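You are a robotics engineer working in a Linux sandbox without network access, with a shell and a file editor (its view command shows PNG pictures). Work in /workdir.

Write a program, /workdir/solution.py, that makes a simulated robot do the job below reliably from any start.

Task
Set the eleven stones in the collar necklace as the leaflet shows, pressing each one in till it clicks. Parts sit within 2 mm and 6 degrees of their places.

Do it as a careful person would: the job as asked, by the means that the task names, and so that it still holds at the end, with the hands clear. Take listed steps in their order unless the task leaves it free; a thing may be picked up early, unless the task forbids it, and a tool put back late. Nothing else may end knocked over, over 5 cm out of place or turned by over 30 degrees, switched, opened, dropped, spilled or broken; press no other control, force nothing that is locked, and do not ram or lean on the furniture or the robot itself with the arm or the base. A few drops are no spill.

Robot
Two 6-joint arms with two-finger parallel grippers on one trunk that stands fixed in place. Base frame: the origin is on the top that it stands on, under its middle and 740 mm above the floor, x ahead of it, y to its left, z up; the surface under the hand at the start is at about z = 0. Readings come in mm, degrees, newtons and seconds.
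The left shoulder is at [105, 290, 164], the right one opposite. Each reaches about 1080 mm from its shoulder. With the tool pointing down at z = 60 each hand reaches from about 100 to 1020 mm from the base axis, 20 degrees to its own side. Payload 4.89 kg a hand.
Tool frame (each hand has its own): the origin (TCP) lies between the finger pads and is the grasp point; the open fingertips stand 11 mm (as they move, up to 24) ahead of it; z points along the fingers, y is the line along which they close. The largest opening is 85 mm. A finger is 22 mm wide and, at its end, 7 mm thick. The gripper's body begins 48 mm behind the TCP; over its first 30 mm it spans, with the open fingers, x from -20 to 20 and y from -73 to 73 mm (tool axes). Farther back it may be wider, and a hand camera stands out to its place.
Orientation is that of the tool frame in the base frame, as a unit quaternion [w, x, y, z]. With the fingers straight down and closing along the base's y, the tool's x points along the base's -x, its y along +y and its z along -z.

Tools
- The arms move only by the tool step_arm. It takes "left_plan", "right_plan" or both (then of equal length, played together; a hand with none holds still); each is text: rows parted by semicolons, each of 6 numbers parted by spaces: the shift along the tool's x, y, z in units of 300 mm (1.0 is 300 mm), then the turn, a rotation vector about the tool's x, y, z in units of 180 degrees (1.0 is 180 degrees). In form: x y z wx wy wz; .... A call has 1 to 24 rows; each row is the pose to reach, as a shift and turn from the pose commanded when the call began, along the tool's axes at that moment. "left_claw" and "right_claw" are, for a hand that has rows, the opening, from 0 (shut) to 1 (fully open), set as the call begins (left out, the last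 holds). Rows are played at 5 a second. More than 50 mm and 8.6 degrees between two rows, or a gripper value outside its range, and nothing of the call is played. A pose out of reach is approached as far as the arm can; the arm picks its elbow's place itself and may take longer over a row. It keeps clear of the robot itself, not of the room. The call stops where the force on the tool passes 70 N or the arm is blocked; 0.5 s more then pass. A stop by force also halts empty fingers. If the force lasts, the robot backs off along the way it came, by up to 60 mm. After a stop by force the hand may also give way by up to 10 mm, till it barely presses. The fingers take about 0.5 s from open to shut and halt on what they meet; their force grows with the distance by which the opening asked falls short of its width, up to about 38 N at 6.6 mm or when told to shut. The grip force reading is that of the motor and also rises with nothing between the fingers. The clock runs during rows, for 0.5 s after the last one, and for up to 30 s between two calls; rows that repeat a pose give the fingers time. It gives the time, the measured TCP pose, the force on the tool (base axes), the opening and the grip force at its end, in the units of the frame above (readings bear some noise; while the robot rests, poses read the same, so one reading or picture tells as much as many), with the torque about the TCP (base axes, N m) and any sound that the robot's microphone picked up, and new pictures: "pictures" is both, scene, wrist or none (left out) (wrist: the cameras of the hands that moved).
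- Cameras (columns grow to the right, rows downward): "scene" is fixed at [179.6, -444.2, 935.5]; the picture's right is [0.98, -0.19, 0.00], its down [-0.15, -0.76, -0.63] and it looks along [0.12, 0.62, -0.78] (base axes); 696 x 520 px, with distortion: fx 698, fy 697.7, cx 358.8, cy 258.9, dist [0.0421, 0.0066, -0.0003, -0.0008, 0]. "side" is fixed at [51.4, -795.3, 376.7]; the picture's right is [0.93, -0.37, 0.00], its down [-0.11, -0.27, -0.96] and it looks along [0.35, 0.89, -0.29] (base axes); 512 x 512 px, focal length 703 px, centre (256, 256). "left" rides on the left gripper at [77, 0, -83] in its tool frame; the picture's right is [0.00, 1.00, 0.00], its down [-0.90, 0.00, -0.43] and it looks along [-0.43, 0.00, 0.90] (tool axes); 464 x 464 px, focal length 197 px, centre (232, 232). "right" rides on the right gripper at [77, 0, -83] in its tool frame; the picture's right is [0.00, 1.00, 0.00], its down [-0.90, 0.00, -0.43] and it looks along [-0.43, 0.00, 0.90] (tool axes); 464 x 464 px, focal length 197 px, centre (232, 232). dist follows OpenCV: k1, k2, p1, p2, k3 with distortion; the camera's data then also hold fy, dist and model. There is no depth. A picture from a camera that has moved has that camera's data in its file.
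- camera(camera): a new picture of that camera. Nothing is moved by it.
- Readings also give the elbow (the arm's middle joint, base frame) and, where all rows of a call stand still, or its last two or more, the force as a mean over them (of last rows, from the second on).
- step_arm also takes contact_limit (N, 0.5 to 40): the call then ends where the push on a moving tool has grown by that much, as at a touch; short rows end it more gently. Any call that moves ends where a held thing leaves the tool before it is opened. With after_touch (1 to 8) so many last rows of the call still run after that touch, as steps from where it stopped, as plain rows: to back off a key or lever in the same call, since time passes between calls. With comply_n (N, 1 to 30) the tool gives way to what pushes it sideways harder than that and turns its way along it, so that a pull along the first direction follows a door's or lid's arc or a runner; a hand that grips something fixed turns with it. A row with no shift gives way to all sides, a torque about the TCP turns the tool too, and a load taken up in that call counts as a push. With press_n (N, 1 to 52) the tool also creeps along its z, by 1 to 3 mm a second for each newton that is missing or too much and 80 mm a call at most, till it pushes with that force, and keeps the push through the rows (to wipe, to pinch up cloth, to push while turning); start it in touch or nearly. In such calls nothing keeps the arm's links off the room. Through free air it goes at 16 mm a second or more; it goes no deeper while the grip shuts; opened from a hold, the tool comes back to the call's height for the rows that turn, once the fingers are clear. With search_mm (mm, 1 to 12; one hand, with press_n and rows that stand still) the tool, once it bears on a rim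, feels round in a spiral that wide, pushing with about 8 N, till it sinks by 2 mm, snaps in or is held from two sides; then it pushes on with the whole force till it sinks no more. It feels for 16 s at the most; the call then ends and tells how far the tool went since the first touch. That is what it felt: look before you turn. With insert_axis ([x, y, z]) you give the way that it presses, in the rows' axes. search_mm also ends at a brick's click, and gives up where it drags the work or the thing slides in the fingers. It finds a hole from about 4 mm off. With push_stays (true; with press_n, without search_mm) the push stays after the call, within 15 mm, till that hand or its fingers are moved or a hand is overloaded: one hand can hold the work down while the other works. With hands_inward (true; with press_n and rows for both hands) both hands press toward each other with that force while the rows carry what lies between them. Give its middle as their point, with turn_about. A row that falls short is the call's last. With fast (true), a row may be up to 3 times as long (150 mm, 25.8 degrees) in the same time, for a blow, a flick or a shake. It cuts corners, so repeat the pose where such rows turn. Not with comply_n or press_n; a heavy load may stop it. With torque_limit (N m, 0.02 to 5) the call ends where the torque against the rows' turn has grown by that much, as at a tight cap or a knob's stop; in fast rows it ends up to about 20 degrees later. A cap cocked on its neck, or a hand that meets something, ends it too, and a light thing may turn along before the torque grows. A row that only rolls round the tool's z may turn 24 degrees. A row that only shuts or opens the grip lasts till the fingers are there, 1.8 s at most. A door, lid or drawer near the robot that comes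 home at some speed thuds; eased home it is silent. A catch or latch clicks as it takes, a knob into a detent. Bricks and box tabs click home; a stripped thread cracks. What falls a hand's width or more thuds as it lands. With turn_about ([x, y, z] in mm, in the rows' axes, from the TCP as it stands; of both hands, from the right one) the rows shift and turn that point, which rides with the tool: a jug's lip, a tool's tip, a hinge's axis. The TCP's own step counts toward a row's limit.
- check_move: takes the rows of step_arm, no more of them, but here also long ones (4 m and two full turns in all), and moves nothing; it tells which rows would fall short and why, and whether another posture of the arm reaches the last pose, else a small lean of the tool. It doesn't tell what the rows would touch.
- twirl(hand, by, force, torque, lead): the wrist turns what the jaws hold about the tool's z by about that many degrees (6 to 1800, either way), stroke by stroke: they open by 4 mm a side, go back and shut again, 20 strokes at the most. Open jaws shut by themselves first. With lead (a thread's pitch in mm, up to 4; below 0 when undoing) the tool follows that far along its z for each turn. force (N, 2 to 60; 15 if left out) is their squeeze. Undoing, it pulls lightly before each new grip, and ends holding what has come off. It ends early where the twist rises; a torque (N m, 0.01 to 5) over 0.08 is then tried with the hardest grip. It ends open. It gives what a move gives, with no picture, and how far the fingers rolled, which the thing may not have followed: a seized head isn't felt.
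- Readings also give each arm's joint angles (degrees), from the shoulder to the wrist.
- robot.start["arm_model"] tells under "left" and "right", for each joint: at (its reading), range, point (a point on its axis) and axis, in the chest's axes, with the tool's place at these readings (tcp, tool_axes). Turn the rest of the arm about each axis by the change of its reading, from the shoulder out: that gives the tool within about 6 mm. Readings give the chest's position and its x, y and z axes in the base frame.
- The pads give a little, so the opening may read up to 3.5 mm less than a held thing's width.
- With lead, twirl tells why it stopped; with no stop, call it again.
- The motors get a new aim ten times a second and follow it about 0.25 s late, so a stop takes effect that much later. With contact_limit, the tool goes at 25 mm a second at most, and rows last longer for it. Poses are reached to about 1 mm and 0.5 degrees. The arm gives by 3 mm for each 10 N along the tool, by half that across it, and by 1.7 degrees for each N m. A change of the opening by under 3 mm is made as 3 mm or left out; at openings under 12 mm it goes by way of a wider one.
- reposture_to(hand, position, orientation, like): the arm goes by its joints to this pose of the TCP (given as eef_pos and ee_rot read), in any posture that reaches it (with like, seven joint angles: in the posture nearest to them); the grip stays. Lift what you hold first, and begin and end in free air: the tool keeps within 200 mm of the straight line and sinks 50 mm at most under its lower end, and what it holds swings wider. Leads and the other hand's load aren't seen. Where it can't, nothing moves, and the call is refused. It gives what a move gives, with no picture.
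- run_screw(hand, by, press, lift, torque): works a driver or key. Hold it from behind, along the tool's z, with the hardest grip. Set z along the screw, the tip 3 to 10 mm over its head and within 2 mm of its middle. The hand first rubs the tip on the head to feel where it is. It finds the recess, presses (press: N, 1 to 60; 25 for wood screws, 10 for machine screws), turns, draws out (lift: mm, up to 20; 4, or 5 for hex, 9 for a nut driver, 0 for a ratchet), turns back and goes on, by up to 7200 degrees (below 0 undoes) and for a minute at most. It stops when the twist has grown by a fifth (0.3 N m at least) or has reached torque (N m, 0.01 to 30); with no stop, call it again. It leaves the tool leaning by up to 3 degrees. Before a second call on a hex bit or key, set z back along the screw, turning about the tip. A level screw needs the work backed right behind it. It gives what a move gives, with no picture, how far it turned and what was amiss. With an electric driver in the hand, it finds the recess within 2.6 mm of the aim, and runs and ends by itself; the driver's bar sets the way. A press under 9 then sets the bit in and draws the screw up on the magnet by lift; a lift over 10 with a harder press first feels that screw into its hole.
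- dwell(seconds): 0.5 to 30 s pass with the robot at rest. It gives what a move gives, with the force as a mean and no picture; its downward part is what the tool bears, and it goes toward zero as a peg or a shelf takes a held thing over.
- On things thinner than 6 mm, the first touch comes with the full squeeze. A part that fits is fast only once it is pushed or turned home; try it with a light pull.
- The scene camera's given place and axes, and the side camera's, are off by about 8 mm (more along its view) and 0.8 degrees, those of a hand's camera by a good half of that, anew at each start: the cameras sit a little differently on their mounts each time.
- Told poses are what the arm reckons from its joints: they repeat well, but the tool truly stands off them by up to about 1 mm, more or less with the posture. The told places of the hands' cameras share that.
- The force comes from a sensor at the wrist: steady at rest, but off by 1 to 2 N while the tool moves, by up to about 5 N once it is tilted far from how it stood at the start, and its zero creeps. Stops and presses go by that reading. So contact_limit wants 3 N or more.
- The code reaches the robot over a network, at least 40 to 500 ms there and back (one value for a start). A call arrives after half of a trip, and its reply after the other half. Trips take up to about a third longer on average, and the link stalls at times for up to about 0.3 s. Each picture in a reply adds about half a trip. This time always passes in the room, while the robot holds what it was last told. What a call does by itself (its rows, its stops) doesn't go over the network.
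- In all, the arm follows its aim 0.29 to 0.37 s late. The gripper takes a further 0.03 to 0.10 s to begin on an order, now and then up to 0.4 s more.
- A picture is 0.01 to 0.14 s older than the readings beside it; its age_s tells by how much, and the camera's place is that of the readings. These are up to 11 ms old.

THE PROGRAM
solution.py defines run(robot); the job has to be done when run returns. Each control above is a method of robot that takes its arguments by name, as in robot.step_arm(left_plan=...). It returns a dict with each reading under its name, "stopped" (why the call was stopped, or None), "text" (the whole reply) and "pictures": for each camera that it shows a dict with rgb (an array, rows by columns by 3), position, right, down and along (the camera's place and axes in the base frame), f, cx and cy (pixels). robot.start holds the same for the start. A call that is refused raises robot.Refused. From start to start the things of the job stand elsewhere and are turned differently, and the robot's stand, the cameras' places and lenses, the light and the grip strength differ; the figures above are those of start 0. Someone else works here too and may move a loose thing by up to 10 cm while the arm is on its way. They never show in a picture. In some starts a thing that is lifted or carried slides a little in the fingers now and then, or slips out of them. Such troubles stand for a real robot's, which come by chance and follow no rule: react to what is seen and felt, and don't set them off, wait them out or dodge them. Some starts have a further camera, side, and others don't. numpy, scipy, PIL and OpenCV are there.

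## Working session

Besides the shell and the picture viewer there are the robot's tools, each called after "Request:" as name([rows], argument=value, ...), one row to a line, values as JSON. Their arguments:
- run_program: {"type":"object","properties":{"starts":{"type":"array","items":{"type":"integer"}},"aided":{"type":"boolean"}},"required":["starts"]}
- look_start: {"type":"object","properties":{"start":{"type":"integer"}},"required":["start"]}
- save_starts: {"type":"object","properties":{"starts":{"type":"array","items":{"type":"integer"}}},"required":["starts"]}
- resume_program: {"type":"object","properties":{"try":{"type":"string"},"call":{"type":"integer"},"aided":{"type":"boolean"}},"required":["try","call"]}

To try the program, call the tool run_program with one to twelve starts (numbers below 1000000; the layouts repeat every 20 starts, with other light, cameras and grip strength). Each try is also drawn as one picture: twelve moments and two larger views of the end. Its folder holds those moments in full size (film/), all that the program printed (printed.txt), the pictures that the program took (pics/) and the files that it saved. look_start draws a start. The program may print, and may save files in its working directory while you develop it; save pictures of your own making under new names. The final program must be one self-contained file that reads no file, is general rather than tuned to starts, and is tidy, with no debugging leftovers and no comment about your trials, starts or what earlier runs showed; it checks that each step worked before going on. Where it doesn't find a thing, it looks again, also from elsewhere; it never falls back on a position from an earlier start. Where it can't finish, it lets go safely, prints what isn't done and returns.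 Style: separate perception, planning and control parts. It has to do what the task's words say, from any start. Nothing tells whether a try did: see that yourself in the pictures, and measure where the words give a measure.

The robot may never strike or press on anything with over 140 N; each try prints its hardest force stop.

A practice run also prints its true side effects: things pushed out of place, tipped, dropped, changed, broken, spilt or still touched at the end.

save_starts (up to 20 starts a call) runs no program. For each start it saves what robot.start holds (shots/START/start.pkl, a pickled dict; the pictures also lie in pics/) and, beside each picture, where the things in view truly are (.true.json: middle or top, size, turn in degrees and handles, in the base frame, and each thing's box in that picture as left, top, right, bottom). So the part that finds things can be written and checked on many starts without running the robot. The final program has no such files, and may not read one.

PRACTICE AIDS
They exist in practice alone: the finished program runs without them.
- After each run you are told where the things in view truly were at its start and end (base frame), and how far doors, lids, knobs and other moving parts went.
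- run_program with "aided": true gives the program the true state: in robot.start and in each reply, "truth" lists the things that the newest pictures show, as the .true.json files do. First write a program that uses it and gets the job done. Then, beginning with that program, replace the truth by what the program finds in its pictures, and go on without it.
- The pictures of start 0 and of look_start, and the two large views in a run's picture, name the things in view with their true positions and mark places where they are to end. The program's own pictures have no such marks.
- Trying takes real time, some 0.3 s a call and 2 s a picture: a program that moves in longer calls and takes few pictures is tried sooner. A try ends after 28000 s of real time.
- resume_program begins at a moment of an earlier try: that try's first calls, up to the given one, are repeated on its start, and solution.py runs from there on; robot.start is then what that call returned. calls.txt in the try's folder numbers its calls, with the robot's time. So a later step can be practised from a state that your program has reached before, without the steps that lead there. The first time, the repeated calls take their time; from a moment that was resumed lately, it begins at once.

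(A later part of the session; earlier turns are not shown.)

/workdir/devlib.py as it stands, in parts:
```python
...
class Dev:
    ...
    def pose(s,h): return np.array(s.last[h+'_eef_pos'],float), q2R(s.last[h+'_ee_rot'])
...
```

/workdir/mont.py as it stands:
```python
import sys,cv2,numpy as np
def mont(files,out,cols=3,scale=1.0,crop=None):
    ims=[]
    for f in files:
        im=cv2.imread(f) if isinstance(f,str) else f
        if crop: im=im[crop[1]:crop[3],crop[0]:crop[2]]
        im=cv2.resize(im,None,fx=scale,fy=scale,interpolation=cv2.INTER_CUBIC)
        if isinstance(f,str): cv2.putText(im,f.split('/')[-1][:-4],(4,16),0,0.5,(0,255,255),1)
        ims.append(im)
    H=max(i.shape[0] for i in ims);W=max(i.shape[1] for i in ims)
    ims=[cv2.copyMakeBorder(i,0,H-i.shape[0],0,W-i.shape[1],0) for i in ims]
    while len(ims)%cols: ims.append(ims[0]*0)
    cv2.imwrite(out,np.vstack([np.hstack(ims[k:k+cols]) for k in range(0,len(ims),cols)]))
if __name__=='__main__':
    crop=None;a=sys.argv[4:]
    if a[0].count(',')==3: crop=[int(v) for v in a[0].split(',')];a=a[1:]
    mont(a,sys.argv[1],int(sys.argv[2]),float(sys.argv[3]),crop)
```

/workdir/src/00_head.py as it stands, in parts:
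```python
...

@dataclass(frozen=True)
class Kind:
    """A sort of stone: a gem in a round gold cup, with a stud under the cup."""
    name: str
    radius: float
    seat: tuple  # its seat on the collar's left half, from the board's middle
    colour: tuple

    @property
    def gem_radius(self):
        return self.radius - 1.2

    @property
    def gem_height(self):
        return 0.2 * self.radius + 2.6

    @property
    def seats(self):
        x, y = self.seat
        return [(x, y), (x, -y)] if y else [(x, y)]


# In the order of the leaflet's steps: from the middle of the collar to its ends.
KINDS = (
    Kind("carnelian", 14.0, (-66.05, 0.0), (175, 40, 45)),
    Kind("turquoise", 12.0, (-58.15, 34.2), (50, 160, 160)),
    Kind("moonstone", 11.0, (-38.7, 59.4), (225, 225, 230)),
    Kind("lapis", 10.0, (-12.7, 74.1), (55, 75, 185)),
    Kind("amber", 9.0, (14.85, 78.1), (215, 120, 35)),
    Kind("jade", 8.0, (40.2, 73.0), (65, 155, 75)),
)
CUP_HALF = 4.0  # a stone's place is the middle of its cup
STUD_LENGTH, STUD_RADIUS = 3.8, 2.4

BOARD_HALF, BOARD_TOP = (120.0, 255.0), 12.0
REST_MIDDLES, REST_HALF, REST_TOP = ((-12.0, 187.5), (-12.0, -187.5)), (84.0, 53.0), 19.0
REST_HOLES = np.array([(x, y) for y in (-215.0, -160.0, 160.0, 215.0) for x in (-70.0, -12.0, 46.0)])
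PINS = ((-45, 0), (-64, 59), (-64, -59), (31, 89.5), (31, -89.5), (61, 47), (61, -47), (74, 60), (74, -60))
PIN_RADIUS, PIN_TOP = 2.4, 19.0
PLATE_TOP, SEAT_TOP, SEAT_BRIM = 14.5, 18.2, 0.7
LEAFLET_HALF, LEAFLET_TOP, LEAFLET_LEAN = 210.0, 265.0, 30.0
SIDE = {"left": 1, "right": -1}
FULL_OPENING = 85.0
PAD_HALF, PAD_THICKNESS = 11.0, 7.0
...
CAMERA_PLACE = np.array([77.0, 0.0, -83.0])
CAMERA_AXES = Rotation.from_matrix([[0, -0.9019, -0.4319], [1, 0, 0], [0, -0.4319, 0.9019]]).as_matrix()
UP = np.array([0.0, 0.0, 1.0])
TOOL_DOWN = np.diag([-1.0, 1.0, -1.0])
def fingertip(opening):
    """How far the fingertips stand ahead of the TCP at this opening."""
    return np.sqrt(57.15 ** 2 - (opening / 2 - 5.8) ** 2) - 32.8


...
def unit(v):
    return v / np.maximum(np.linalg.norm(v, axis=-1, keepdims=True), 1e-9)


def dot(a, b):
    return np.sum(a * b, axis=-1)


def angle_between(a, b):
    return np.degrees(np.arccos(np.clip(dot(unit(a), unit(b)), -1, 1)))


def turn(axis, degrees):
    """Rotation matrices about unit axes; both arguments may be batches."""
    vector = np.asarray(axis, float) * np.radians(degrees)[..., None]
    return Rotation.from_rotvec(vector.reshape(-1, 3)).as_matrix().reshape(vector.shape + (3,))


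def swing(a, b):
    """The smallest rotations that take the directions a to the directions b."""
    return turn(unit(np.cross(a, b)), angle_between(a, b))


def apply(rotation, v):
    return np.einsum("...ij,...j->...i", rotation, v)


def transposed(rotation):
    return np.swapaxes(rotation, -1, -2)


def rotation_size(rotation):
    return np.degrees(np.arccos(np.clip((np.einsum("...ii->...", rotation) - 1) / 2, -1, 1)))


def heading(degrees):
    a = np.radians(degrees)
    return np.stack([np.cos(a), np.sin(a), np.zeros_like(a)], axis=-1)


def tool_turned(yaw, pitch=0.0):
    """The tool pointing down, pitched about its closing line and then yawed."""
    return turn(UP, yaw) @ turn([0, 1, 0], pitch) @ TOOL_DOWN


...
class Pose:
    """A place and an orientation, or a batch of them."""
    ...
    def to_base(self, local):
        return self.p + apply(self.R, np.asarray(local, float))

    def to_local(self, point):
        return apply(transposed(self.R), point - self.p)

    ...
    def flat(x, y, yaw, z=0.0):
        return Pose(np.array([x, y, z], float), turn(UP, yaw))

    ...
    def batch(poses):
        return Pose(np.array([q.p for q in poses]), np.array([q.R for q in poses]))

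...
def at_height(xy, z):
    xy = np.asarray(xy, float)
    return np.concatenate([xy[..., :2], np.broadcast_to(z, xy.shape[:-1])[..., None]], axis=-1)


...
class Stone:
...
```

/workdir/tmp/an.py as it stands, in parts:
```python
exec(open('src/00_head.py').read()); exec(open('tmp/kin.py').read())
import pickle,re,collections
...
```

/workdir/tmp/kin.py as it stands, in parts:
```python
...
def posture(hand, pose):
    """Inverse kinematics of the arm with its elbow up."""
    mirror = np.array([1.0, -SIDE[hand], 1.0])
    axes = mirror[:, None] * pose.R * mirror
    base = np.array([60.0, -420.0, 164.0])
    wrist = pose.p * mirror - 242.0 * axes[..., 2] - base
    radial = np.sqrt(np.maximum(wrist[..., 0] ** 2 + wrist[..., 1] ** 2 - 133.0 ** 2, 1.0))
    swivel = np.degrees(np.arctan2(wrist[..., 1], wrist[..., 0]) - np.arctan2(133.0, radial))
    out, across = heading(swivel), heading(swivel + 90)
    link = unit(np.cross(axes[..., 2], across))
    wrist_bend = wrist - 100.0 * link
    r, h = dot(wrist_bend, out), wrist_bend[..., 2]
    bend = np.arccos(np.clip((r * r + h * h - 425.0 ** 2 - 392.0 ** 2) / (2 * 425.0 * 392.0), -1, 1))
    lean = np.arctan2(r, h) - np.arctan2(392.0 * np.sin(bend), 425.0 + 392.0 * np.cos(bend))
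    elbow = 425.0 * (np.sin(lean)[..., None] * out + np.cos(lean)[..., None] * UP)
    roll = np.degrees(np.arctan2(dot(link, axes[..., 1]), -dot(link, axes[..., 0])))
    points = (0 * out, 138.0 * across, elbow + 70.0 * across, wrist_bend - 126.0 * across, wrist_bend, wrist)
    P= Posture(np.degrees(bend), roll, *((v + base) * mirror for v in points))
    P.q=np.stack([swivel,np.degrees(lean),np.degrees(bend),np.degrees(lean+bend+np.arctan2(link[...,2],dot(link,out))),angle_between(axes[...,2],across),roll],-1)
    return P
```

View /workdir/start0/pics/000_scene.png

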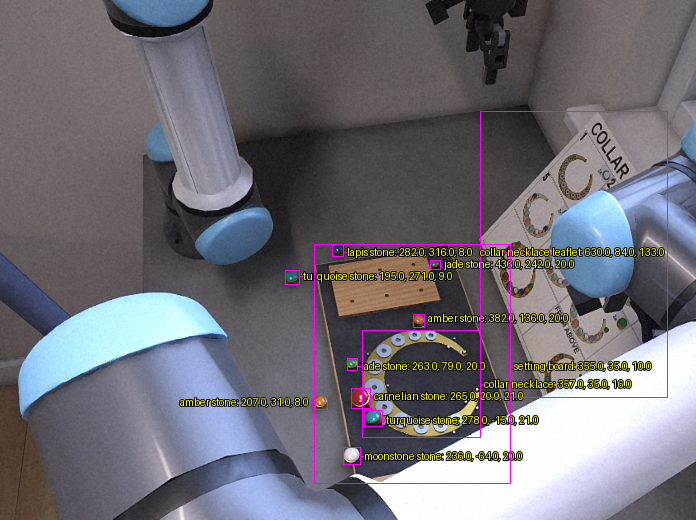

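```bash
cd /workdir && ls runs runs/004_start0 runs/004_start0/pics tmp && python3 - <<'E'
import json
for s in list(range(17))+[37,18,19]:
    T=json.load(open(f'shots/{s}/pics/000_scene.true.json'))['things']
    b=[t for t in T if 'board' in t['name']][0]
    l=[t for t in T if 'leaflet' in t['name']][0]
    st=[t for t in T if 'stone' in t['name']]
    print(s,'board',b['centre'][:2],'leaf',l['centre'][:2],l.get('yaw'),len(st))
    print('    ',' | '.join('%s %d,%d,%d t%s'%(t['name'][:3],*t['centre'],t.get('tilt')) for t in st))
E
```

```text
runs:
002_start1
003_start0
004_start0
005_start0
007_start0
008_start0

runs/004_start0:
calls.txt
film
film.png
k_held.pkl
k_p0.pkl
k_p1.pkl
k_p2.pkl
k_p3.pkl
k_p4.pkl
k_p5.pkl
k_s0.pkl
k_s1.pkl
k_shut.pkl
k_up.pkl
k_v0.pkl
k_v1.pkl
k_v10.pkl
k_v11.pkl
k_v2.pkl
k_v3.pkl
k_v4.pkl
k_v5.pkl
k_v6.pkl
k_v7.pkl
k_v8.pkl
k_v9.pkl
pics
printed.txt
solution.py

runs/004_start0/pics:
000_left.json
000_left.png
000_right.json
000_right.png
000_scene.json
000_scene.png
000_side.json
000_side.png
002_right.json
002_right.png
003_right.json
003_right.png
005_right.json
005_right.png
006_right.json
006_right.png
008_right.json
008_right.png
009_right.json
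009_right.png
011_right.json
011_right.png
012_right.json
012_right.png
014_right.json
014_right.png
015_right.json
015_right.png
017_right.json
017_right.png
018_right.json
018_right.png
021_side.json
021_side.png
025_side.json
025_side.png
029_right.json
029_right.png
030_right.json
030_right.png
032_right.json
032_right.png
038_left.json
038_left.png
039_left.json
039_left.png
040_left.json
040_left.png
042_left.json
042_left.png
046_left.json
046_left.png
047_left.json
047_left.png

tmp:
a.png
an.py
b.png
ba10.pkl
ba6.pkl
ba7.pkl
ba9.pkl
f.pkl
kin.py
m0.png
m1.png
m2.png
m3.png
w1.png
w2.png
w6.png
0 board [355.0, 35.0] leaf [630.0, 84.0] -90.0 11
     car 265,20,21 t18 | tur 278,-15,21 t22 | tur 195,271,9 t0 | moo 236,-64,20 t0 | moo 319,-274,8 t0 | lap 221,-225,8 t0 | lap 282,316,8 t0 | amb 382,136,20 t1 | amb 207,31,8 t0 | jad 263,79,20 t0 | jad 436,242,20 t0
1 board [355.0, -65.0] leaf [615.0, -6.0] -85.0 11
     car 356,207,9 t0 | tur 247,-339,9 t0 | tur 456,212,9 t0 | moo 239,154,20 t0 | moo 251,-122,20 t0 | lap 414,-339,8 t180 | lap 301,47,20 t0 | amb 220,69,9 t90 | amb 292,-181,20 t0 | jad 215,-56,8 t0 | jad 455,-179,20 t0
2 board [355.0, -65.0] leaf [603.0, -100.0] -94.0 11
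     car 213,-139,9 t0 | tur 272,-97,21 t22 | tur 256,-188,21 t0 | moo 238,224,8 t0 | moo 214,-78,8 t0 | lap 269,-371,8 t0 | lap 415,203,8 t0 | amb 193,125,8 t0 | amb 211,-289,8 t0 | jad 251,-262,20 t34 | jad 454,-190,20 t0
3 board [355.0, 35.0] leaf [604.0, -26.0] -92.0 11
     car 284,55,23 t0 | tur 366,-61,21 t22 | tur 452,140,21 t0 | moo 274,-6,20 t0 | moo 312,152,20 t0 | lap 447,-152,20 t0 | lap 258,122,20 t0 | amb 411,341,8 t0 | amb 261,-90,20 t0 | jad 422,-72,20 t0 | jad 212,-43,8 t0
4 board [355.0, 35.0] leaf [618.0, 37.0] -92.0 11
     car 292,317,9 t0 | tur 193,-69,9 t0 | tur 219,189,9 t0 | moo 473,263,20 t0 | moo 198,-225,8 t0 | lap 430,-275,8 t0 | lap 244,44,20 t0 | amb 250,241,20 t30 | amb 387,150,20 t0 | jad 364,-258,8 t0 | jad 433,-88,20 t0
5 board [355.0, -65.0] leaf [620.0, 1.0] -87.0 11
     car 271,28,21 t0 | tur 216,-256,9 t0 | tur 258,-137,21 t0 | moo 356,31,20 t0 | moo 214,49,8 t0 | lap 228,-322,10 t48 | lap 463,57,20 t0 | amb 139,-57,9 t90 | amb 401,56,20 t29 | jad 436,-361,8 t90 | jad 237,212,8 t0
6 board [355.0, -65.0] leaf [613.0, -145.0] -91.0 11
     car 197,64,9 t0 | tur 200,-181,9 t0 | tur 435,47,21 t0 | moo 475,206,8 t0 | moo 189,-287,8 t0 | lap 258,-97,20 t0 | lap 216,-70,8 t0 | amb 419,229,8 t0 | amb 453,-268,20 t0 | jad 423,-156,20 t0 | jad 270,225,8 t0
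7 board [355.0, -65.0] leaf [619.0, -24.0] -92.0 11
     car 310,39,21 t0 | tur 479,-326,11 t43 | tur 270,-78,22 t27 | moo 368,-174,20 t0 | moo 506,-92,8 t180 | lap 383,49,20 t0 | lap 466,28,20 t0 | amb 352,236,8 t0 | amb 245,66,20 t0 | jad 406,-173,20 t0 | jad 268,-128,20 t0
8 board [355.0, 35.0] leaf [620.0, 83.0] -88.0 11
     car 277,83,21 t9 | tur 414,-261,9 t0 | tur 205,27,9 t0 | moo 292,147,20 t0 | moo 442,159,20 t0 | lap 185,-76,8 t0 | lap 227,171,10 t46 | amb 360,331,8 t0 | amb 258,-250,8 t0 | jad 332,162,20 t0 | jad 271,326,8 t0
9 board [355.0, -65.0] leaf [603.0, -45.0] -90.0 11
     car 317,240,9 t0 | tur 391,-317,21 t0 | tur 283,-139,21 t0 | moo 188,84,8 t0 | moo 465,-276,20 t0 | lap 474,-327,10 t48 | lap 206,24,8 t180 | amb 353,187,20 t0 | amb 252,-38,20 t180 | jad 499,-160,8 t154 | jad 422,219,8 t0
10 board [355.0, 35.0] leaf [608.0, 69.0] -90.0 11
     car 255,95,21 t0 | tur 258,-257,9 t0 | tur 203,127,9 t0 | moo 275,-15,20 t0 | moo 373,-77,20 t0 | lap 209,-149,8 t0 | lap 205,225,8 t180 | amb 350,338,8 t0 | amb 385,-233,8 t0 | jad 247,38,20 t0 | jad 218,-44,8 t0
11 board [355.0, -65.0] leaf [614.0, -39.0] -88.0 11
     car 340,220,9 t0 | tur 250,-333,9 t0 | tur 205,-38,9 t0 | moo 224,-136,8 t0 | moo 271,-15,20 t0 | lap 261,-58,20 t0 | lap 434,45,20 t0 | amb 223,44,8 t0 | amb 443,-308,20 t0 | jad 349,-374,8 t0 | jad 186,88,8 t0
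12 board [355.0, -65.0] leaf [603.0, -50.0] -92.0 11
     car 208,-159,9 t0 | tur 228,-221,12 t43 | tur 260,220,9 t0 | moo 457,77,20 t0 | moo 322,-367,8 t0 | lap 385,-371,8 t0 | lap 291,63,20 t26 | amb 451,187,20 t0 | amb 262,-5,20 t0 | jad 379,-311,20 t34 | jad 370,200,8 t0
13 board [355.0, 35.0] leaf [607.0, 49.0] -86.0 11
     car 237,-26,21 t0 | tur 387,-247,9 t0 | tur 259,-74,21 t0 | moo 202,143,8 t180 | moo 238,-261,8 t0 | lap 333,-278,8 t0 | lap 307,140,20 t0 | amb 185,218,8 t0 | amb 228,-139,9 t50 | jad 328,-77,20 t0 | jad 223,257,8 t0
14 board [355.0, -65.0] leaf [613.0, -21.0] -91.0 11
     car 228,78,13 t39 | tur 438,-327,12 t43 | tur 208,-164,9 t0 | moo 387,-171,20 t0 | moo 520,-282,11 t90 | lap 469,-227,20 t0 | lap 282,212,8 t0 | amb 255,-14,20 t180 | amb 444,43,20 t0 | jad 308,-194,20 t34 | jad 440,232,8 t0
15 board [355.0, 35.0] leaf [612.0, -18.0] -93.0 11
     car 321,-76,21 t0 | tur 448,-61,21 t0 | tur 400,164,21 t25 | moo 381,130,20 t24 | moo 186,-138,8 t0 | lap 189,-91,8 t0 | lap 204,173,8 t0 | amb 213,226,8 t0 | amb 482,-298,8 t180 | jad 239,103,20 t0 | jad 238,318,8 t0
16 board [355.0, -65.0] leaf [611.0, -84.0] -88.0 11
     car 301,205,9 t0 | tur 255,-165,21 t0 | tur 416,-156,21 t0 | moo 379,42,20 t0 | moo 204,-300,8 t180 | lap 216,-212,8 t0 | lap 249,131,20 t0 | amb 271,245,8 t0 | amb 221,81,8 t30 | jad 352,-337,8 t0 | jad 367,215,8 t0
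37 board [355.0, -65.0] leaf [610.0, -3.0] -95.0 11
     car 414,249,9 t0 | tur 409,-358,9 t0 | tur 222,-31,9 t0 | moo 434,-224,21 t25 | moo 366,-167,20 t0 | lap 221,-243,8 t0 | lap 241,203,8 t0 | amb 320,205,9 t90 | amb 277,-87,22 t0 | jad 288,-370,8 t0 | jad 219,-91,8 t0
18 board [355.0, -65.0] leaf [590.0, -60.0] -90.0 11
     car 394,212,9 t0 | tur 405,-336,9 t0 | tur 439,115,21 t0 | moo 206,-152,8 t0 | moo 426,44,20 t0 | lap 241,-316,20 t0 | lap 170,59,8 t27 | amb 226,165,8 t0 | amb 296,60,20 t30 | jad 245,-173,20 t0 | jad 236,20,20 t0
19 board [355.0, -65.0] leaf [611.0, -79.0] -93.0 11
     car 197,60,9 t0 | tur 400,-376,9 t0 | tur 300,56,21 t0 | moo 448,257,8 t24 | moo 258,54,20 t0 | lap 462,-310,20 t0 | lap 243,-121,20 t0 | amb 264,219,8 t0 | amb 461,34,20 t0 | jad 348,-179,20 t0 | jad 387,217,8 t180
```

```bash
cd /workdir && python3 mont.py tmp/m.png 4 0.9 $(ls runs/004_start0/pics/*right.png | head -12)
```

```text
(no output)
```

View /workdir/tmp/m.png

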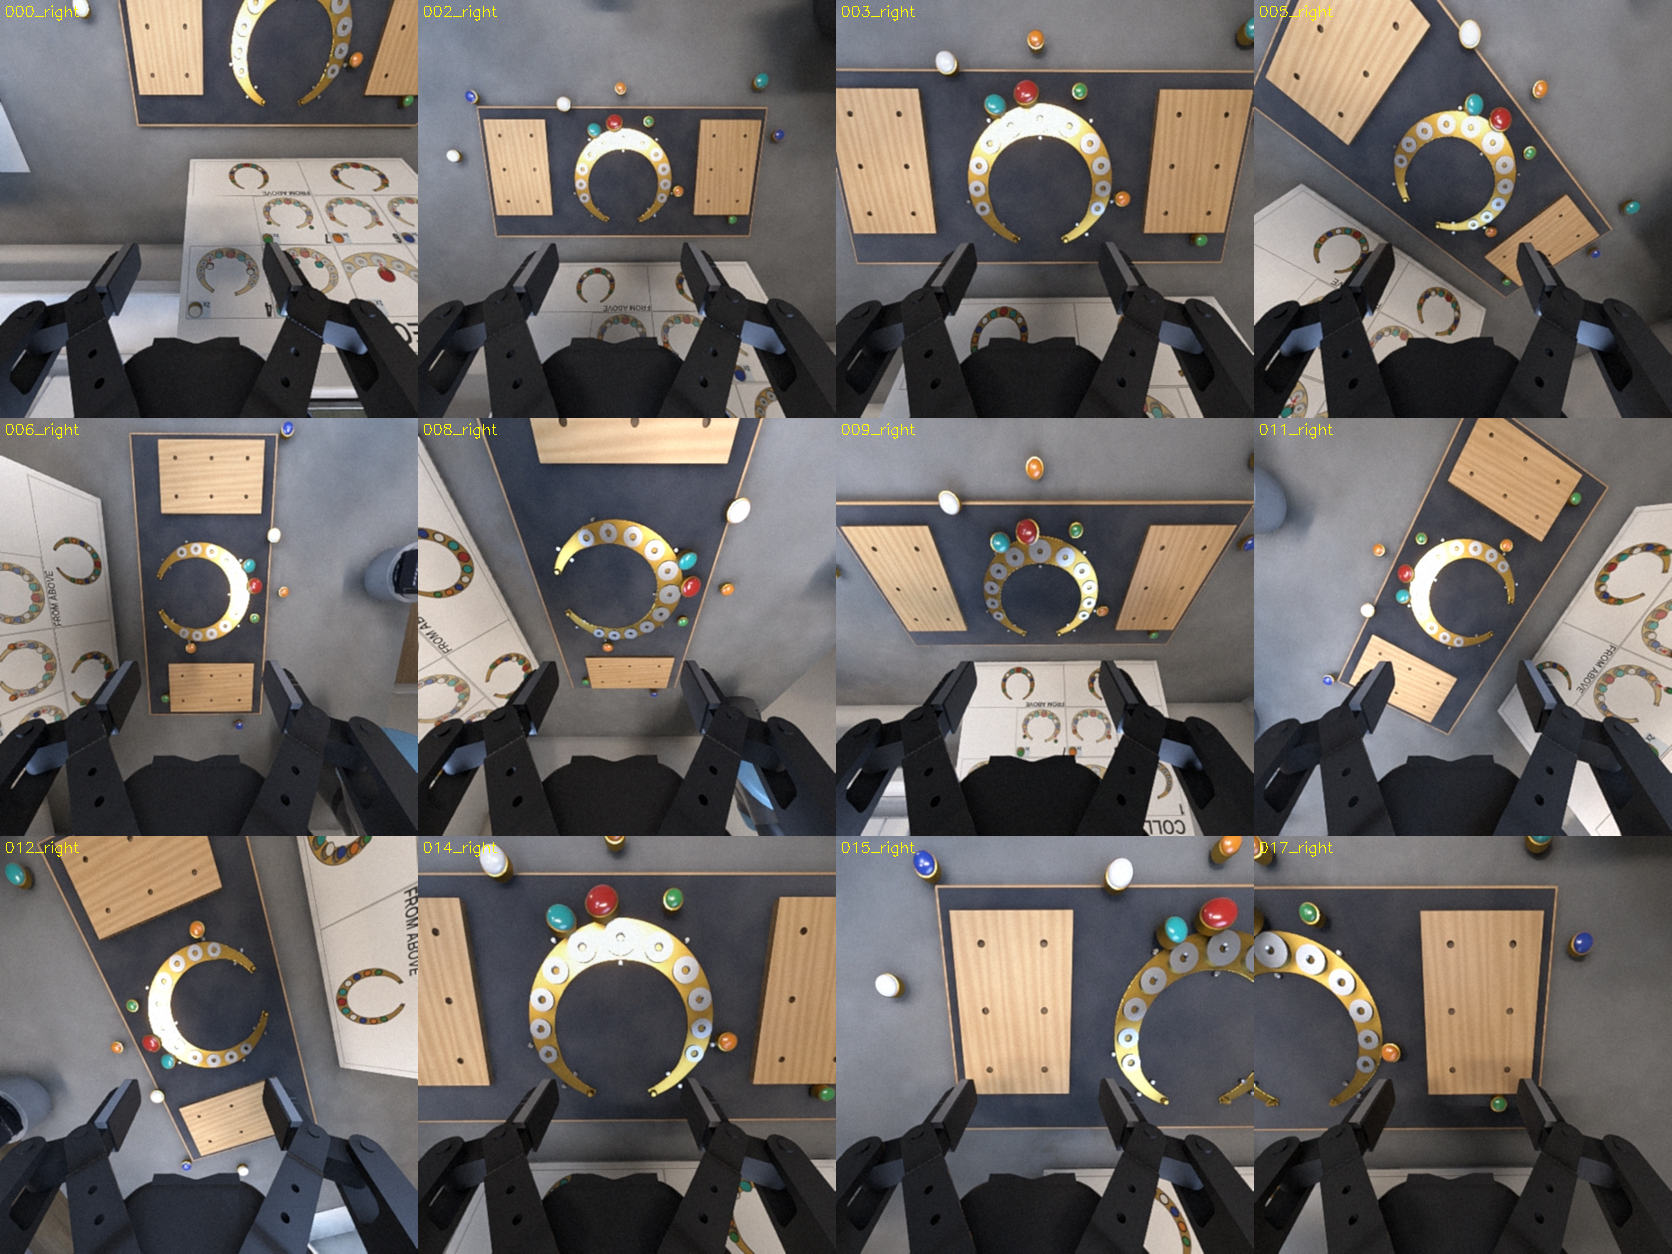

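```bash
cd /workdir && python3 - <<'E'
s=open('src/00_head.py').read()
a=s.index('@dataclass(frozen=True)'); b=s.index('SIDE = ')
s=s[:a]+'''@dataclass(frozen=True)
class Kind:
    """A sort of stone: a gem in a round gold cup, with a stud under the cup."""
    name: str
    radius: float
    bearing: float  # of its seats round the collar, either way from the middle one
    colour: tuple

    @property
    def gem_radius(self):
        return self.radius - 1.2

    @property
    def gem_height(self):
        return 0.2 * self.radius + 2.6

    @property
    def bearings(self):
        return (self.bearing, -self.bearing) if self.bearing else (0.0,)

    @property
    def lean(self):
        """Its tilt when it rests on its stud and its rim."""
        return float(np.degrees(np.arctan2(STUD_LENGTH, self.radius - STUD_RADIUS)))


# In the order of the leaflet's steps: from the middle of the collar to its ends.
KINDS = (
    Kind("carnelian", 14.0, 0.0, (175, 40, 45)),
    Kind("turquoise", 12.0, 26.0, (50, 160, 160)),
    Kind("moonstone", 11.0, 49.5, (225, 225, 230)),
    Kind("lapis", 10.0, 71.6, (55, 75, 185)),
    Kind("amber", 9.0, 92.1, (215, 120, 35)),
    Kind("jade", 8.0, 111.1, (65, 155, 75)),
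)
SEATS = tuple((kind, bearing) for kind in KINDS for bearing in kind.bearings)
CUP_HALF = 4.0  # a stone's place is the middle of its cup
STUD_LENGTH, STUD_RADIUS = 3.8, 2.4

# Places on the setting board are given from its middle.
BOARD_HALF, BOARD_TOP = (120.0, 255.0), 12.0
REST_MIDDLES, REST_HALF, REST_TOP = ((-12.0, 187.5), (-12.0, -187.5)), (84.0, 53.0), 19.0
REST_HOLES = np.array([(x, y, REST_TOP) for y in (-215, -160, 160, 215) for x in (-70, -12, 46)])
PINS = ((-45, 0), (-64, 59), (-64, -59), (31, 89.5), (31, -89.5), (61, 47), (61, -47), (74, 60), (74, -60))
PIN_RADIUS, PIN_TOP = 2.4, 19.0
COLLAR_MIDDLE, COLLAR_RADIUS, COLLAR_END = (12.0, 0.0, 0.0), 78.1, 155.4
PLATE_HALF_WIDTHS = ((0, 45, 90, 125, 158), (17.5, 16.2, 12.5, 8.5, 4.5))  # by bearing
PLATE_TOP, SEAT_TOP, SEAT_BRIM = 14.5, 18.2, 0.7
LEAFLET_HALF, LEAFLET_LENGTH, LEAFLET_LEAN = 210.0, 306.0, 30.0

'''+s[b:]
a=s.index('@dataclass\nclass Scene')
s=s[:a]+'''def on_collar(bearing, z, radius=COLLAR_RADIUS):
    """A point in the collar's own frame."""
    return at_height(-heading(-np.asarray(bearing, float)) * np.asarray(radius)[..., None], z)


@dataclass
class Scene:
    """What is known of the things on the table."""
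    board: Pose = None
    collar: Pose = None  # the middle of its circle
    leaflet: Pose = None  # the middle of its lower edge, with z up along the sheet
    stones: list = field(default_factory=list)

    def seat(self, bearing):
        return self.collar.to_base(on_collar(bearing, SEAT_TOP))
'''
open('src/00_head.py','w').write(s)
E
cat > src/20_planning.py <<'E'


# ======================================================================================
# Planning: room to move
# ======================================================================================

WORK_AREA_HALF, WORK_AREA_BACK = 470.0, 345.0  # from the board's middle; beyond may stand anything
ROW_SHIFT, ROW_TURN = 46.0, 8.2


def box_distance(points, low, high):
    q = np.maximum(np.asarray(low) - points, points - np.asarray(high))
    return np.linalg.norm(np.maximum(q, 0), axis=-1) + np.minimum(q.max(axis=-1), 0)


def edge_distance(sideways, lengthways):
    """The distance from a solid, given how far a point is outside two of its bounds."""
    outside = np.hypot(np.maximum(sideways, 0), np.maximum(lengthways, 0))
    return outside + np.minimum(np.maximum(sideways, lengthways), 0)


def stone_distance(points, stone):
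    offset = points - stone.centre
    along = offset @ stone.axis
    across = np.sqrt(np.maximum(dot(offset, offset) - along ** 2, 0))
    body = edge_distance(across - stone.kind.radius,
                         np.maximum(along - CUP_HALF - stone.kind.gem_height, -CUP_HALF - along))
    stud = edge_distance(across - STUD_RADIUS, np.abs(along) - CUP_HALF - STUD_LENGTH)
    return np.minimum(body, stud)


def segment_distance(points, a, b):
    share = np.clip(dot(points - a, b - a) / dot(b - a, b - a), 0, 1)
    return np.linalg.norm(points - a - share[..., None] * (b - a), axis=-1)


def leaflet_distance(scene, points):
    return box_distance(scene.leaflet.to_local(points), (-1, -LEAFLET_HALF - 3, -50),
                        (200, LEAFLET_HALF + 3, LEAFLET_LENGTH + 3))


def board_distance(scene, points):
    """The distance of points from the table and from the board with its rests, pins and collar."""
    local, z = scene.board.to_local(points), points[..., 2]
    sizes = [z, box_distance(local, (-BOARD_HALF[0], -BOARD_HALF[1], -50), (*BOARD_HALF, BOARD_TOP))]
    for middle in REST_MIDDLES:
        sizes.append(box_distance(local, (*np.subtract(middle, REST_HALF), 0), (*np.add(middle, REST_HALF), REST_TOP)))
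    distance = np.minimum.reduce(sizes)

    near = (z < 45) & (np.hypot(local[..., 0] - COLLAR_MIDDLE[0], local[..., 1]) < 125)
    local, z, ring = local[near], z[near], scene.collar.to_local(points[near])
    bearing = np.degrees(np.arctan2(np.abs(ring[:, 1]), -ring[:, 0]))
    off_plate = np.abs(np.hypot(ring[:, 0], ring[:, 1]) - COLLAR_RADIUS) - np.interp(bearing, *PLATE_HALF_WIDTHS)
    sizes = [distance[near], edge_distance(off_plate, z - PLATE_TOP)]
    posts = [(local, pin, PIN_RADIUS, PIN_TOP) for pin in PINS]
    posts += [(ring, on_collar(b, 0), kind.radius + SEAT_BRIM, SEAT_TOP) for kind, b in SEATS]
    posts += [(ring, on_collar(b, 0), 4.0, 20.0) for b in (COLLAR_END, -COLLAR_END)]
    for frame, place, radius, top in posts:
        sizes.append(edge_distance(np.hypot(frame[:, 0] - place[0], frame[:, 1] - place[1]) - radius, z - top))
    distance[near] = np.minimum.reduce(sizes)
    return distance


def scene_distance(scene, points, without=None):
    """The distance of points from all that is known, and from the bounds of the work area."""
    distance = np.minimum(board_distance(scene, points), leaflet_distance(scene, points))
    local = scene.board.to_local(points)
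    aside = np.abs(local[..., 1]) - WORK_AREA_HALF
    distance = np.minimum.reduce([distance, edge_distance(-aside, local[..., 2] - 190), 100 - aside,
                                  WORK_AREA_BACK - local[..., 0]])
    low = points[..., 2] < 110
    if low.any():
        nearby = points[low]
        sizes = [stone_distance(nearby, stone) - (0.0 if stone.is_set else 0.7)
                 for stone in scene.stones if stone is not without
                 and box_distance(stone.centre, nearby.min(axis=0), nearby.max(axis=0)) < 70]
        distance[low] = np.minimum.reduce([distance[low]] + sizes)
    return distance


def hand_spheres(opening):
    """Rows of x, y, z and radius that cover the hand, in the tool's frame."""
    tip, inner = fingertip(opening), opening / 2
    finger = [(x, inner + y, tip - z, 0) for x in np.linspace(-PAD_HALF, PAD_HALF, 7)
              for y in (0, PAD_THICKNESS) for z in (0, 5, 11)]
    finger += [(x, inner + 13, tip - z, 0) for x in (-8, 0, 8) for z in (6.5, 14)]
    finger += [(x, inner + 8, tip - 26, 9) for x in (-5, 5)]
    finger += [(x, inner + y, tip - 50, 15) for x in (-7, 7) for y in (0, 18)]
    finger += [(0, 52, -65, 25), (0, 20, -70, 28)]
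    finger = np.array(finger, float)
    body = [(0, 0, z, 46) for z in (-110, -145, -180)] + [(86, 0, -99, 27), (58, 0, -112, 24)]
    body += [(-42, y, z, 20) for y in (-12, 12) for z in (-92, -112)]
    return np.vstack([finger, finger * (1, -1, 1, 1), body])


@dataclass
class Posture:
    """Where an arm's joints lie, for a tool pose or a batch of them."""
    bend: np.ndarray
    roll: np.ndarray
    base: np.ndarray
    shoulder: np.ndarray
    elbow: np.ndarray
    forearm_end: np.ndarray
    wrist_bend: np.ndarray
    wrist: np.ndarray


def posture(hand, pose):
    """Inverse kinematics of the arm with its elbow up."""
    mirror = np.array([1.0, -SIDE[hand], 1.0])
    axes = mirror[:, None] * pose.R * mirror
    base = np.array([60.0, -420.0, 164.0])
    wrist = pose.p * mirror - 242.0 * axes[..., 2] - base
    radial = np.sqrt(np.maximum(wrist[..., 0] ** 2 + wrist[..., 1] ** 2 - 133.0 ** 2, 1.0))
    swivel = np.degrees(np.arctan2(wrist[..., 1], wrist[..., 0]) - np.arctan2(133.0, radial))
    out, across = heading(swivel), heading(swivel + 90)
    link = unit(np.cross(axes[..., 2], across))
    wrist_bend = wrist - 100.0 * link
    r, h = dot(wrist_bend, out), wrist_bend[..., 2]
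    bend = np.arccos(np.clip((r * r + h * h - 425.0 ** 2 - 392.0 ** 2) / (2 * 425.0 * 392.0), -1, 1))
    lean = np.arctan2(r, h) - np.arctan2(392.0 * np.sin(bend), 425.0 + 392.0 * np.cos(bend))
    elbow = 425.0 * (np.sin(lean)[..., None] * out + np.cos(lean)[..., None] * UP)
    roll = np.degrees(np.arctan2(dot(link, axes[..., 1]), -dot(link, axes[..., 0])))
    joints = (0 * out, 138.0 * across, elbow + 70.0 * across, wrist_bend - 126.0 * across, wrist_bend, wrist)
    return Posture(np.degrees(bend), roll, *((joint + base) * mirror for joint in joints))


class Space:
    """Tells which poses one arm can take, with the other arm standing as it does."""

    def __init__(self, scene, hand, other_pose):
        self.scene, self.hand = scene, hand
        other = posture("left" if hand == "right" else "right", other_pose)
        self.other_links = ((other.base, other.shoulder), (other.shoulder, other.elbow),
                            (other.elbow, other.forearm_end), (other.wrist_bend, other.wrist),
                            (other.wrist, other_pose.p))

    def reach(self, poses):
        """The arm's margin to its joints' limits, to the robot itself and to the room; below 0 is out."""
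        arm = posture(self.hand, poses)
        shaft = np.stack([poses.to_base((0, 0, z)) for z in (-60, -150, -242)])
        camera = poses.to_base((86, 0, -99))
        joints = np.stack([arm.wrist, arm.wrist_bend, arm.forearm_end, (arm.forearm_end + arm.elbow) / 2])
        margins = [4 * (156 - arm.bend), 4 * (arm.bend - 20), 4 * (168 - np.abs(arm.roll)),
                   segment_distance(arm.wrist_bend, arm.base, arm.shoulder) - 160,
                   segment_distance(shaft, arm.base, arm.shoulder).min(axis=0) - 168,
                   segment_distance(shaft, arm.shoulder, arm.elbow).min(axis=0) - 168,
                   segment_distance(camera, arm.base, arm.shoulder) - 115,
                   np.hypot(shaft[..., 0], shaft[..., 1]).min(axis=0) - 115,
                   np.hypot(joints[..., 0], joints[..., 1]).min(axis=0) - 110,
                   np.hypot(camera[..., 0], camera[..., 1]) - 100,
                   scene_distance(self.scene, joints).min(axis=0) - 75]
        for a, b in self.other_links:
            margins.append(segment_distance(np.concatenate([shaft, joints]), a, b).min(axis=0) - 165)
            margins.append(segment_distance(camera, a, b) - 120)
        return np.minimum.reduce(margins)

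    def clearance(self, poses, opening, without=None):
        """The hand's least distance from the scene, for a batch of poses."""
        spheres = hand_spheres(opening)
        points = poses.p[:, None] + spheres[:, :3] @ transposed(poses.R)
        return (scene_distance(self.scene, points, without) - spheres[:, 3]).min(axis=1)

    def travel_time(self, start, goals):
        roll = np.abs(posture(self.hand, goals).roll - posture(self.hand, start).roll)
        turning = np.hypot(roll, angle_between(goals.R[..., 2], start.R[..., 2]))
        return np.maximum(np.linalg.norm(goals.p - start.p, axis=-1) / ROW_SHIFT, turning / ROW_TURN) / 5

    def glide(self, start, goal):
        """Rows along a straight line, rolling the way that the last joint's range allows."""
        share = np.linspace(0, 1, 121)
        axis = unit(start.R[:, 2] + share[:, None] * (goal.R[:, 2] - start.R[:, 2]))
        path = Pose(start.p + share[:, None] * (goal.p - start.p), swing(start.R[:, 2], axis) @ start.R)
        roll = np.unwrap(posture(self.hand, path).roll, period=360)
        missing = SIDE[self.hand] * (roll[-1] - posture(self.hand, goal).roll)
        path.R = path.R @ turn(UP, ROLL_SENSE * missing * share)
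        steps = np.maximum(np.linalg.norm(np.diff(path.p, axis=0), axis=1) / ROW_SHIFT,
                           rotation_size(transposed(path.R[:-1]) @ path.R[1:]) / ROW_TURN)
        count = int(np.ceil(120 / max(np.floor(1 / max(steps.max(), 1 / 120)), 1)))
        return [path[int(round(120 * i / count))] for i in range(1, count)] + [goal]

    def route(self, start, goal, opening, without=None, margin=14.0):
        """Rows from one free pose to another, or None."""
        ends = Pose.batch([start, goal])
        margin = min(margin, self.clearance(ends, opening, without).min() - 1.0)
        least_reach = min(0.0, self.reach(ends).min()) - 2.0
        middle = self.scene.board.to_base((0, 0, 0))
        ways = [[]]
        for height, pull in product((110, 160, 230), (0.0, 0.35, 0.7)):
            over = [at_height(q.p + pull * (middle - q.p), max(q.p[2], height)) for q in (start, goal)]
            ways.append([Pose(over[0], start.R), Pose(over[1], goal.R)])
            ways.append([Pose(p, swing(q.R[:, 2], -UP) @ q.R) for p, q in zip(over, (start, goal))])
        for way in ways:
            stops = [start] + way + [goal]
            rows = [row for a, b in zip(stops, stops[1:]) if b is goal or not np.allclose((a.p, *a.R), (b.p, *b.R))
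                    for row in self.glide(a, b)]
            path = Pose.batch([start] + rows)
            between = [Pose(path.p[:-1] + s * np.diff(path.p, axis=0), path.R[1:]) for s in (0.33, 0.67, 1.0)]
            if self.reach(path).min() >= least_reach and all(
                    self.clearance(poses, opening, without).min() >= margin for poses in between):
                return rows
        return None


ROLL_SENSE = -1

# ======================================================================================
# Planning: where to look from
# ======================================================================================


def view_poses(target, yaws, pitches, distances, spots):
    """Tool poses that show the target at given spots of the picture, with their distances."""
    table = np.array([(*rest, *spot) for *rest, spot in product(yaws, pitches, distances, spots)], float)
    R = tool_turned(table[:, 0], table[:, 1])
    sight = unit(np.column_stack([table[:, 3:], np.ones(len(table))])) @ CAMERA_AXES.T
    return Pose(target - apply(R, CAMERA_PLACE + table[:, 2:3] * sight), R), table[:, 2]


def best_view(space, start, poses, cost, target):
    """The rows to the cheapest of these poses that is free and has the target in sight, or None."""
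    cameras = poses.to_base(CAMERA_PLACE)
    sight = cameras + np.linspace(0, 0.9, 8)[:, None, None] * (target - cameras)
    usable = (space.reach(poses) > 0) & (leaflet_distance(space.scene, sight).min(axis=0) > 2)
    order = [i for i in np.argsort(cost) if usable[i]]
    for first in range(0, len(order), 40):
        some = np.array(order[first:first + 40])
        for i in some[space.clearance(poses[some], FULL_OPENING) > 16][:4]:
            rows = space.route(start, poses[i], FULL_OPENING)
            if rows:
                return rows
    return None


def plan_survey_view(space, start, target, yaw, pitch, distance):
    """Rows to a view as near as may be to the one asked for."""
    poses, distances = view_poses(target, yaw + np.arange(-60, 61, 20), pitch + np.arange(-20, 31, 10),
                                  distance + np.array([0, 35, 70]), [(0, -0.2)])
    cost = rotation_size(transposed(tool_turned(yaw, pitch)) @ poses.R) / 20 + distances / 40
    return best_view(space, start, poses, cost, target)


def plan_close_view(space, start, target, earlier):
    """Rows to a close view of a stone, from another side than the earlier camera places."""
    poses, distances = view_poses(target, np.arange(-180, 180, 20), (-25, -12, 0, 15, 30), (105, 125, 150, 190),
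                                  [(-0.6, -0.3), (0.6, -0.3), (0, -0.1), (0, -0.6)])
    sides = poses.to_base(CAMERA_PLACE) - target
    cost = distances / 25 + space.travel_time(start, poses) + np.abs(angle_between(sides, UP) - 42) / 15
    for place in earlier:
        cost += np.maximum(60 - angle_between(sides, place - target), 0) / 8
    return best_view(space, start, poses, cost, target)
E
cat > build.py <<'E'
import sys
def build(parts,out):
    open(out,'w').write(''.join(open(p).read() for p in parts))
if __name__=='__main__':
    build(sys.argv[2:],sys.argv[1])
E
python3 build.py tmp/lib.py src/00_head.py src/20_planning.py && cd tmp && python3 - <<'E'
from lib import *
import time
sc=Scene(board=Pose.flat(355,35,0),collar=Pose.flat(367,35,0),leaflet=Pose(np.array([533.,84,0]),turn([0,1,0],30.)))
for hand in SIDE:
    s=SIDE[hand]
    sp=Space(sc,hand,Pose(np.array([420.,-s*290,400]),TOOL_DOWN))
    a=Pose(np.array([420.,s*290,400]),tool_turned(20.));b=Pose(np.array([320.,s*50,100]),tool_turned(-100.*s,20.))
    rows=sp.glide(a,b); P=Pose.batch([a]+rows)
    print(hand,posture(hand,P).roll.round(),rotation_size(transposed(P.R[:-1])@P.R[1:]).round(1),sp.reach(P).round())
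E
```

```text
left [ 20.  31.  42.  54.  66.  77.  89. 100. 111. 123. 134. 145. 156. 167.
 178. -52.] [  8.1   8.1   8.1   8.1   8.1   8.1   8.1   8.1   8.1   8.1   8.1   8.1
   8.1   8.1 128. ] [115. 130. 146. 160. 165. 171. 176. 170. 165. 161. 137.  92.  48.   5.
 -38. 127.]
right [-20.  -8.   4.  16.  28.  40.  51.  63.  75.  86.  97. -52.] [  7.6   7.6   7.6   7.6   7.6   6.9   7.6   7.6   7.6   7.6 152.7] [ 45.  66.  89.  96. 104. 115. 128. 144. 157. 156. 143. 127.]
```

```bash
cd /workdir && python3 - <<'E'
s=open('src/20_planning.py').read()
s=s.replace('ROLL_SENSE * missing','missing').replace('ROLL_SENSE = -1\n\n','')
open('src/20_planning.py','w').write(s)
E
cat > src/30_arm.py <<'E'


# ======================================================================================
# Control: one arm
# ======================================================================================


class Setback(Exception):
    """A step didn't work out; the job goes on from a fresh look."""


class Arm:
    """Moves one arm, always reckoning from the pose that it last read."""

    def __init__(self, robot, hand):
        self.robot, self.hand, self.reply = robot, hand, robot.start

    def reading(self, name):
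        return self.reply[f"{self.hand}_{name}"]

    @property
    def pose(self):
        w, x, y, z = self.reading("ee_rot")
        return Pose(np.array(self.reading("eef_pos"), float), Rotation.from_quat([x, y, z, w]).as_matrix())

    def play(self, rows, opening=None, **options):
        """One call of step_arm; tells why it was stopped, if it was."""
        start, rows = self.pose, Pose.batch(rows)
        turns = Rotation.from_matrix(start.R.T @ rows.R).as_rotvec() / np.pi
        table = np.hstack([start.to_local(rows.p) / 300, turns])
        options[f"{self.hand}_plan"] = ";".join(" ".join(f"{v:.6f}" for v in row) for row in table)
        if opening is not None:
            options[f"{self.hand}_claw"] = opening / FULL_OPENING
        self.reply = self.robot.step_arm(**options)
        return self.reply["stopped"]

    def follow(self, rows, opening=None, picture=False):
        """Goes along rows through free air."""
        rows = rows + rows[-1:] * (2 if picture else 1)
        for first in range(0, len(rows), 18):
            some = rows[first:first + 18]
            wanted = "wrist" if picture and first + 18 >= len(rows) else "none"
            if self.play(some, opening, pictures=wanted):
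                raise Setback(f"the {self.hand} arm was stopped: {self.reply['stopped']}")
            opening = None
        if np.linalg.norm(self.pose.p - rows[-1].p) > 4 or rotation_size(self.pose.R.T @ rows[-1].R) > 3:
            raise Setback(f"the {self.hand} arm fell short")

    def line(self, goal, step=40.0):
        """Rows straight to a pose."""
        start = self.pose
        vector = Rotation.from_matrix(start.R.T @ goal.R).as_rotvec()
        count = int(np.ceil(max(np.linalg.norm(goal.p - start.p) / step, np.degrees(np.linalg.norm(vector)) / 7.5, 1)))
        return [Pose(start.p + share * (goal.p - start.p), start.R @ Rotation.from_rotvec(share * vector).as_matrix())
                for share in np.arange(1, count + 1) / count]
E
cat > d1.py <<'E'

import pickle, json
SURVEY = [((-12,187),0,0,190),((-130,210),0,25,230),((-130,30),40,15,220),((0,40),90,0,200),((60,270),-60,-10,200),((70,110),0,-15,190)]
def run(robot):
    arms={h:Arm(robot,h) for h in SIDE}
    out=[]
    def keep(tag,h,r):
        for n,p in r['pictures'].items():
            out.append(dict(tag=tag,hand=h,cam=n,pic=p,pos=r.get(h+'_eef_pos'),rot=r.get(h+'_ee_rot'),width=r.get(h+'_gripper_width')))
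    park={h:Pose(np.array([420.,SIDE[h]*290,400]),TOOL_DOWN) for h in SIDE}
    things={}
    def learn(T):
        for t in T: things.setdefault((t['name'],tuple(t['centre'][:2]) if 'stone' in t['name'] else 0),t)
    learn(robot.start['truth'])
    for h,a in arms.items():
        a.follow(a.line(Pose(at_height(a.pose.p,400.),a.pose.R)))
        a.follow(a.line(park[h]))
    for h,a in arms.items():
        a.follow([a.pose],picture=True); keep('park',h,a.reply)
    r=robot.camera(camera='scene'); keep('park','right',r)
    T=robot.start['truth']
    b=[t for t in T if 'board' in t['name']][0]['centre']; l=[t for t in T if 'leaflet' in t['name']][0]
    sc=Scene(board=Pose.flat(b[0],b[1],0),collar=Pose.flat(b[0]+12,b[1],0),leaflet=Pose(np.array([l['centre'][0]-96.5,l['centre'][1],0]),turn(UP,l['yaw']+90)@turn([0,1,0],30.)))
    K={k.name:k for k in KINDS}
    ST=[t for t in T if 'stone' in t['name']]
    sc.stones=[Stone(K[t['name'].split()[0]],np.array(t['centre'],float),UP) for t in ST]
    print(len(ST))
    rng=np.random.default_rng(int(l['centre'][1])+1000)
    want=[i for i,t in enumerate(ST) if t['tilt']>3]
    near=[i for i in np.argsort([np.linalg.norm(s.centre-sc.collar.p) for s in sc.stones]) if i not in want][:2]
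    rest=[i for i in rng.permutation(len(ST)) if i not in want+near][:2]
    want+=near+rest
    for h,a in arms.items():
        s=SIDE[h]; sp=Space(sc,h,arms['left' if h=='right' else 'right'].pose)
        for (x,y),yaw,pitch,dist in SURVEY:
            rows=plan_survey_view(sp,a.pose,sc.board.to_base((x,s*y,15)),s*yaw,pitch,dist)
            if rows is None: print('no survey view',h,x,y); continue
            try: a.follow(rows,picture=True); keep('survey',h,a.reply)
            except Setback as e: print(e,rows[-1].p,a.pose.p)
        for i in want:
            st=sc.stones[i]
            if (st.centre[1]>0)!=(s>0): continue
            earlier=[]
            for k in range(3):
                rows=plan_close_view(sp,a.pose,st.centre,earlier)
                if rows is None: print('no close view',h,st.centre); continue
                try: a.follow(rows,picture=True); keep('stone%d'%i,h,a.reply)
                except Setback as e: print(e,rows[-1].p,a.pose.p)
                earlier.append(a.pose.to_base(CAMERA_PLACE))
        a.follow(sp.route(a.pose,park[h],85))
    print('t',a.reply['t'],len(out))
    pickle.dump(dict(views=out,truth=T,last=a.reply.get('truth')),open('data.pkl','wb'))
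E
python3 build.py solution.py src/00_head.py src/20_planning.py src/30_arm.py d1.py
cat > tmp/fake.py <<'E'
import sys,pickle,json,numpy as np,time
sys.path.insert(0,'/workdir')
from scipy.spatial.transform import Rotation as Rot
class Fake:
    def __init__(s,n):
        s.start=pickle.load(open(f'/workdir/shots/{n}/start.pkl','rb'))
        s.start['truth']=json.load(open(f'/workdir/shots/{n}/pics/000_scene.true.json'))['things']
        s.st=dict(s.start); s.st['pictures']={}; s.calls=0; s.pics=0
    def step_arm(s,**k):
        s.st=dict(s.st); s.calls+=1
        for h in('left','right'):
            if h+'_plan' in k:
                rows=np.array([[float(v) for v in r.split()] for r in k[h+'_plan'].split(';')])
                P=np.vstack([np.zeros(6),rows]); Rr=Rot.from_rotvec(P[:,3:]*np.pi)
                assert np.linalg.norm(np.diff(P[:,:3],axis=0),axis=1).max()*300<50 and np.degrees((Rr[:-1].inv()*Rr[1:]).magnitude()).max()<8.6 and len(rows)<=24
                q=s.st[h+'_ee_rot']; R=Rot.from_quat([*q[1:],q[0]])
                s.st[h+'_eef_pos']=list(np.array(s.st[h+'_eef_pos'])+R.apply(rows[-1,:3]*300))
                q=(R*Rr[-1]).as_quat(); s.st[h+'_ee_rot']=[q[3],*q[:3]]
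                s.st['t']+=len(rows)/5+0.5
        s.st['stopped']=None; s.pics+=k.get('pictures')=='wrist'
        return s.st
    def camera(s,**k): return dict(pictures={})
if __name__=='__main__':
    import solution
    for n in sys.argv[1:]:
        t=time.time(); f=Fake(n); solution.run(f); print(n,f.calls,f.pics,time.time()-t)
E
cd tmp && python3 fake.py 0 1 7 9 16 5
```

```text
11
t 95.8 0
0 42 32 0.7084908485412598
11
t 99.60000000000001 0
1 44 32 0.6878211498260498
11
t 97.89999999999999 0
7 45 35 0.7688021659851074
11
t 119.89999999999999 0
9 51 38 0.9447033405303955
11
t 95.99999999999999 0
16 42 32 0.7092225551605225
11
t 119.99999999999999 0
5 50 38 0.8762185573577881
```

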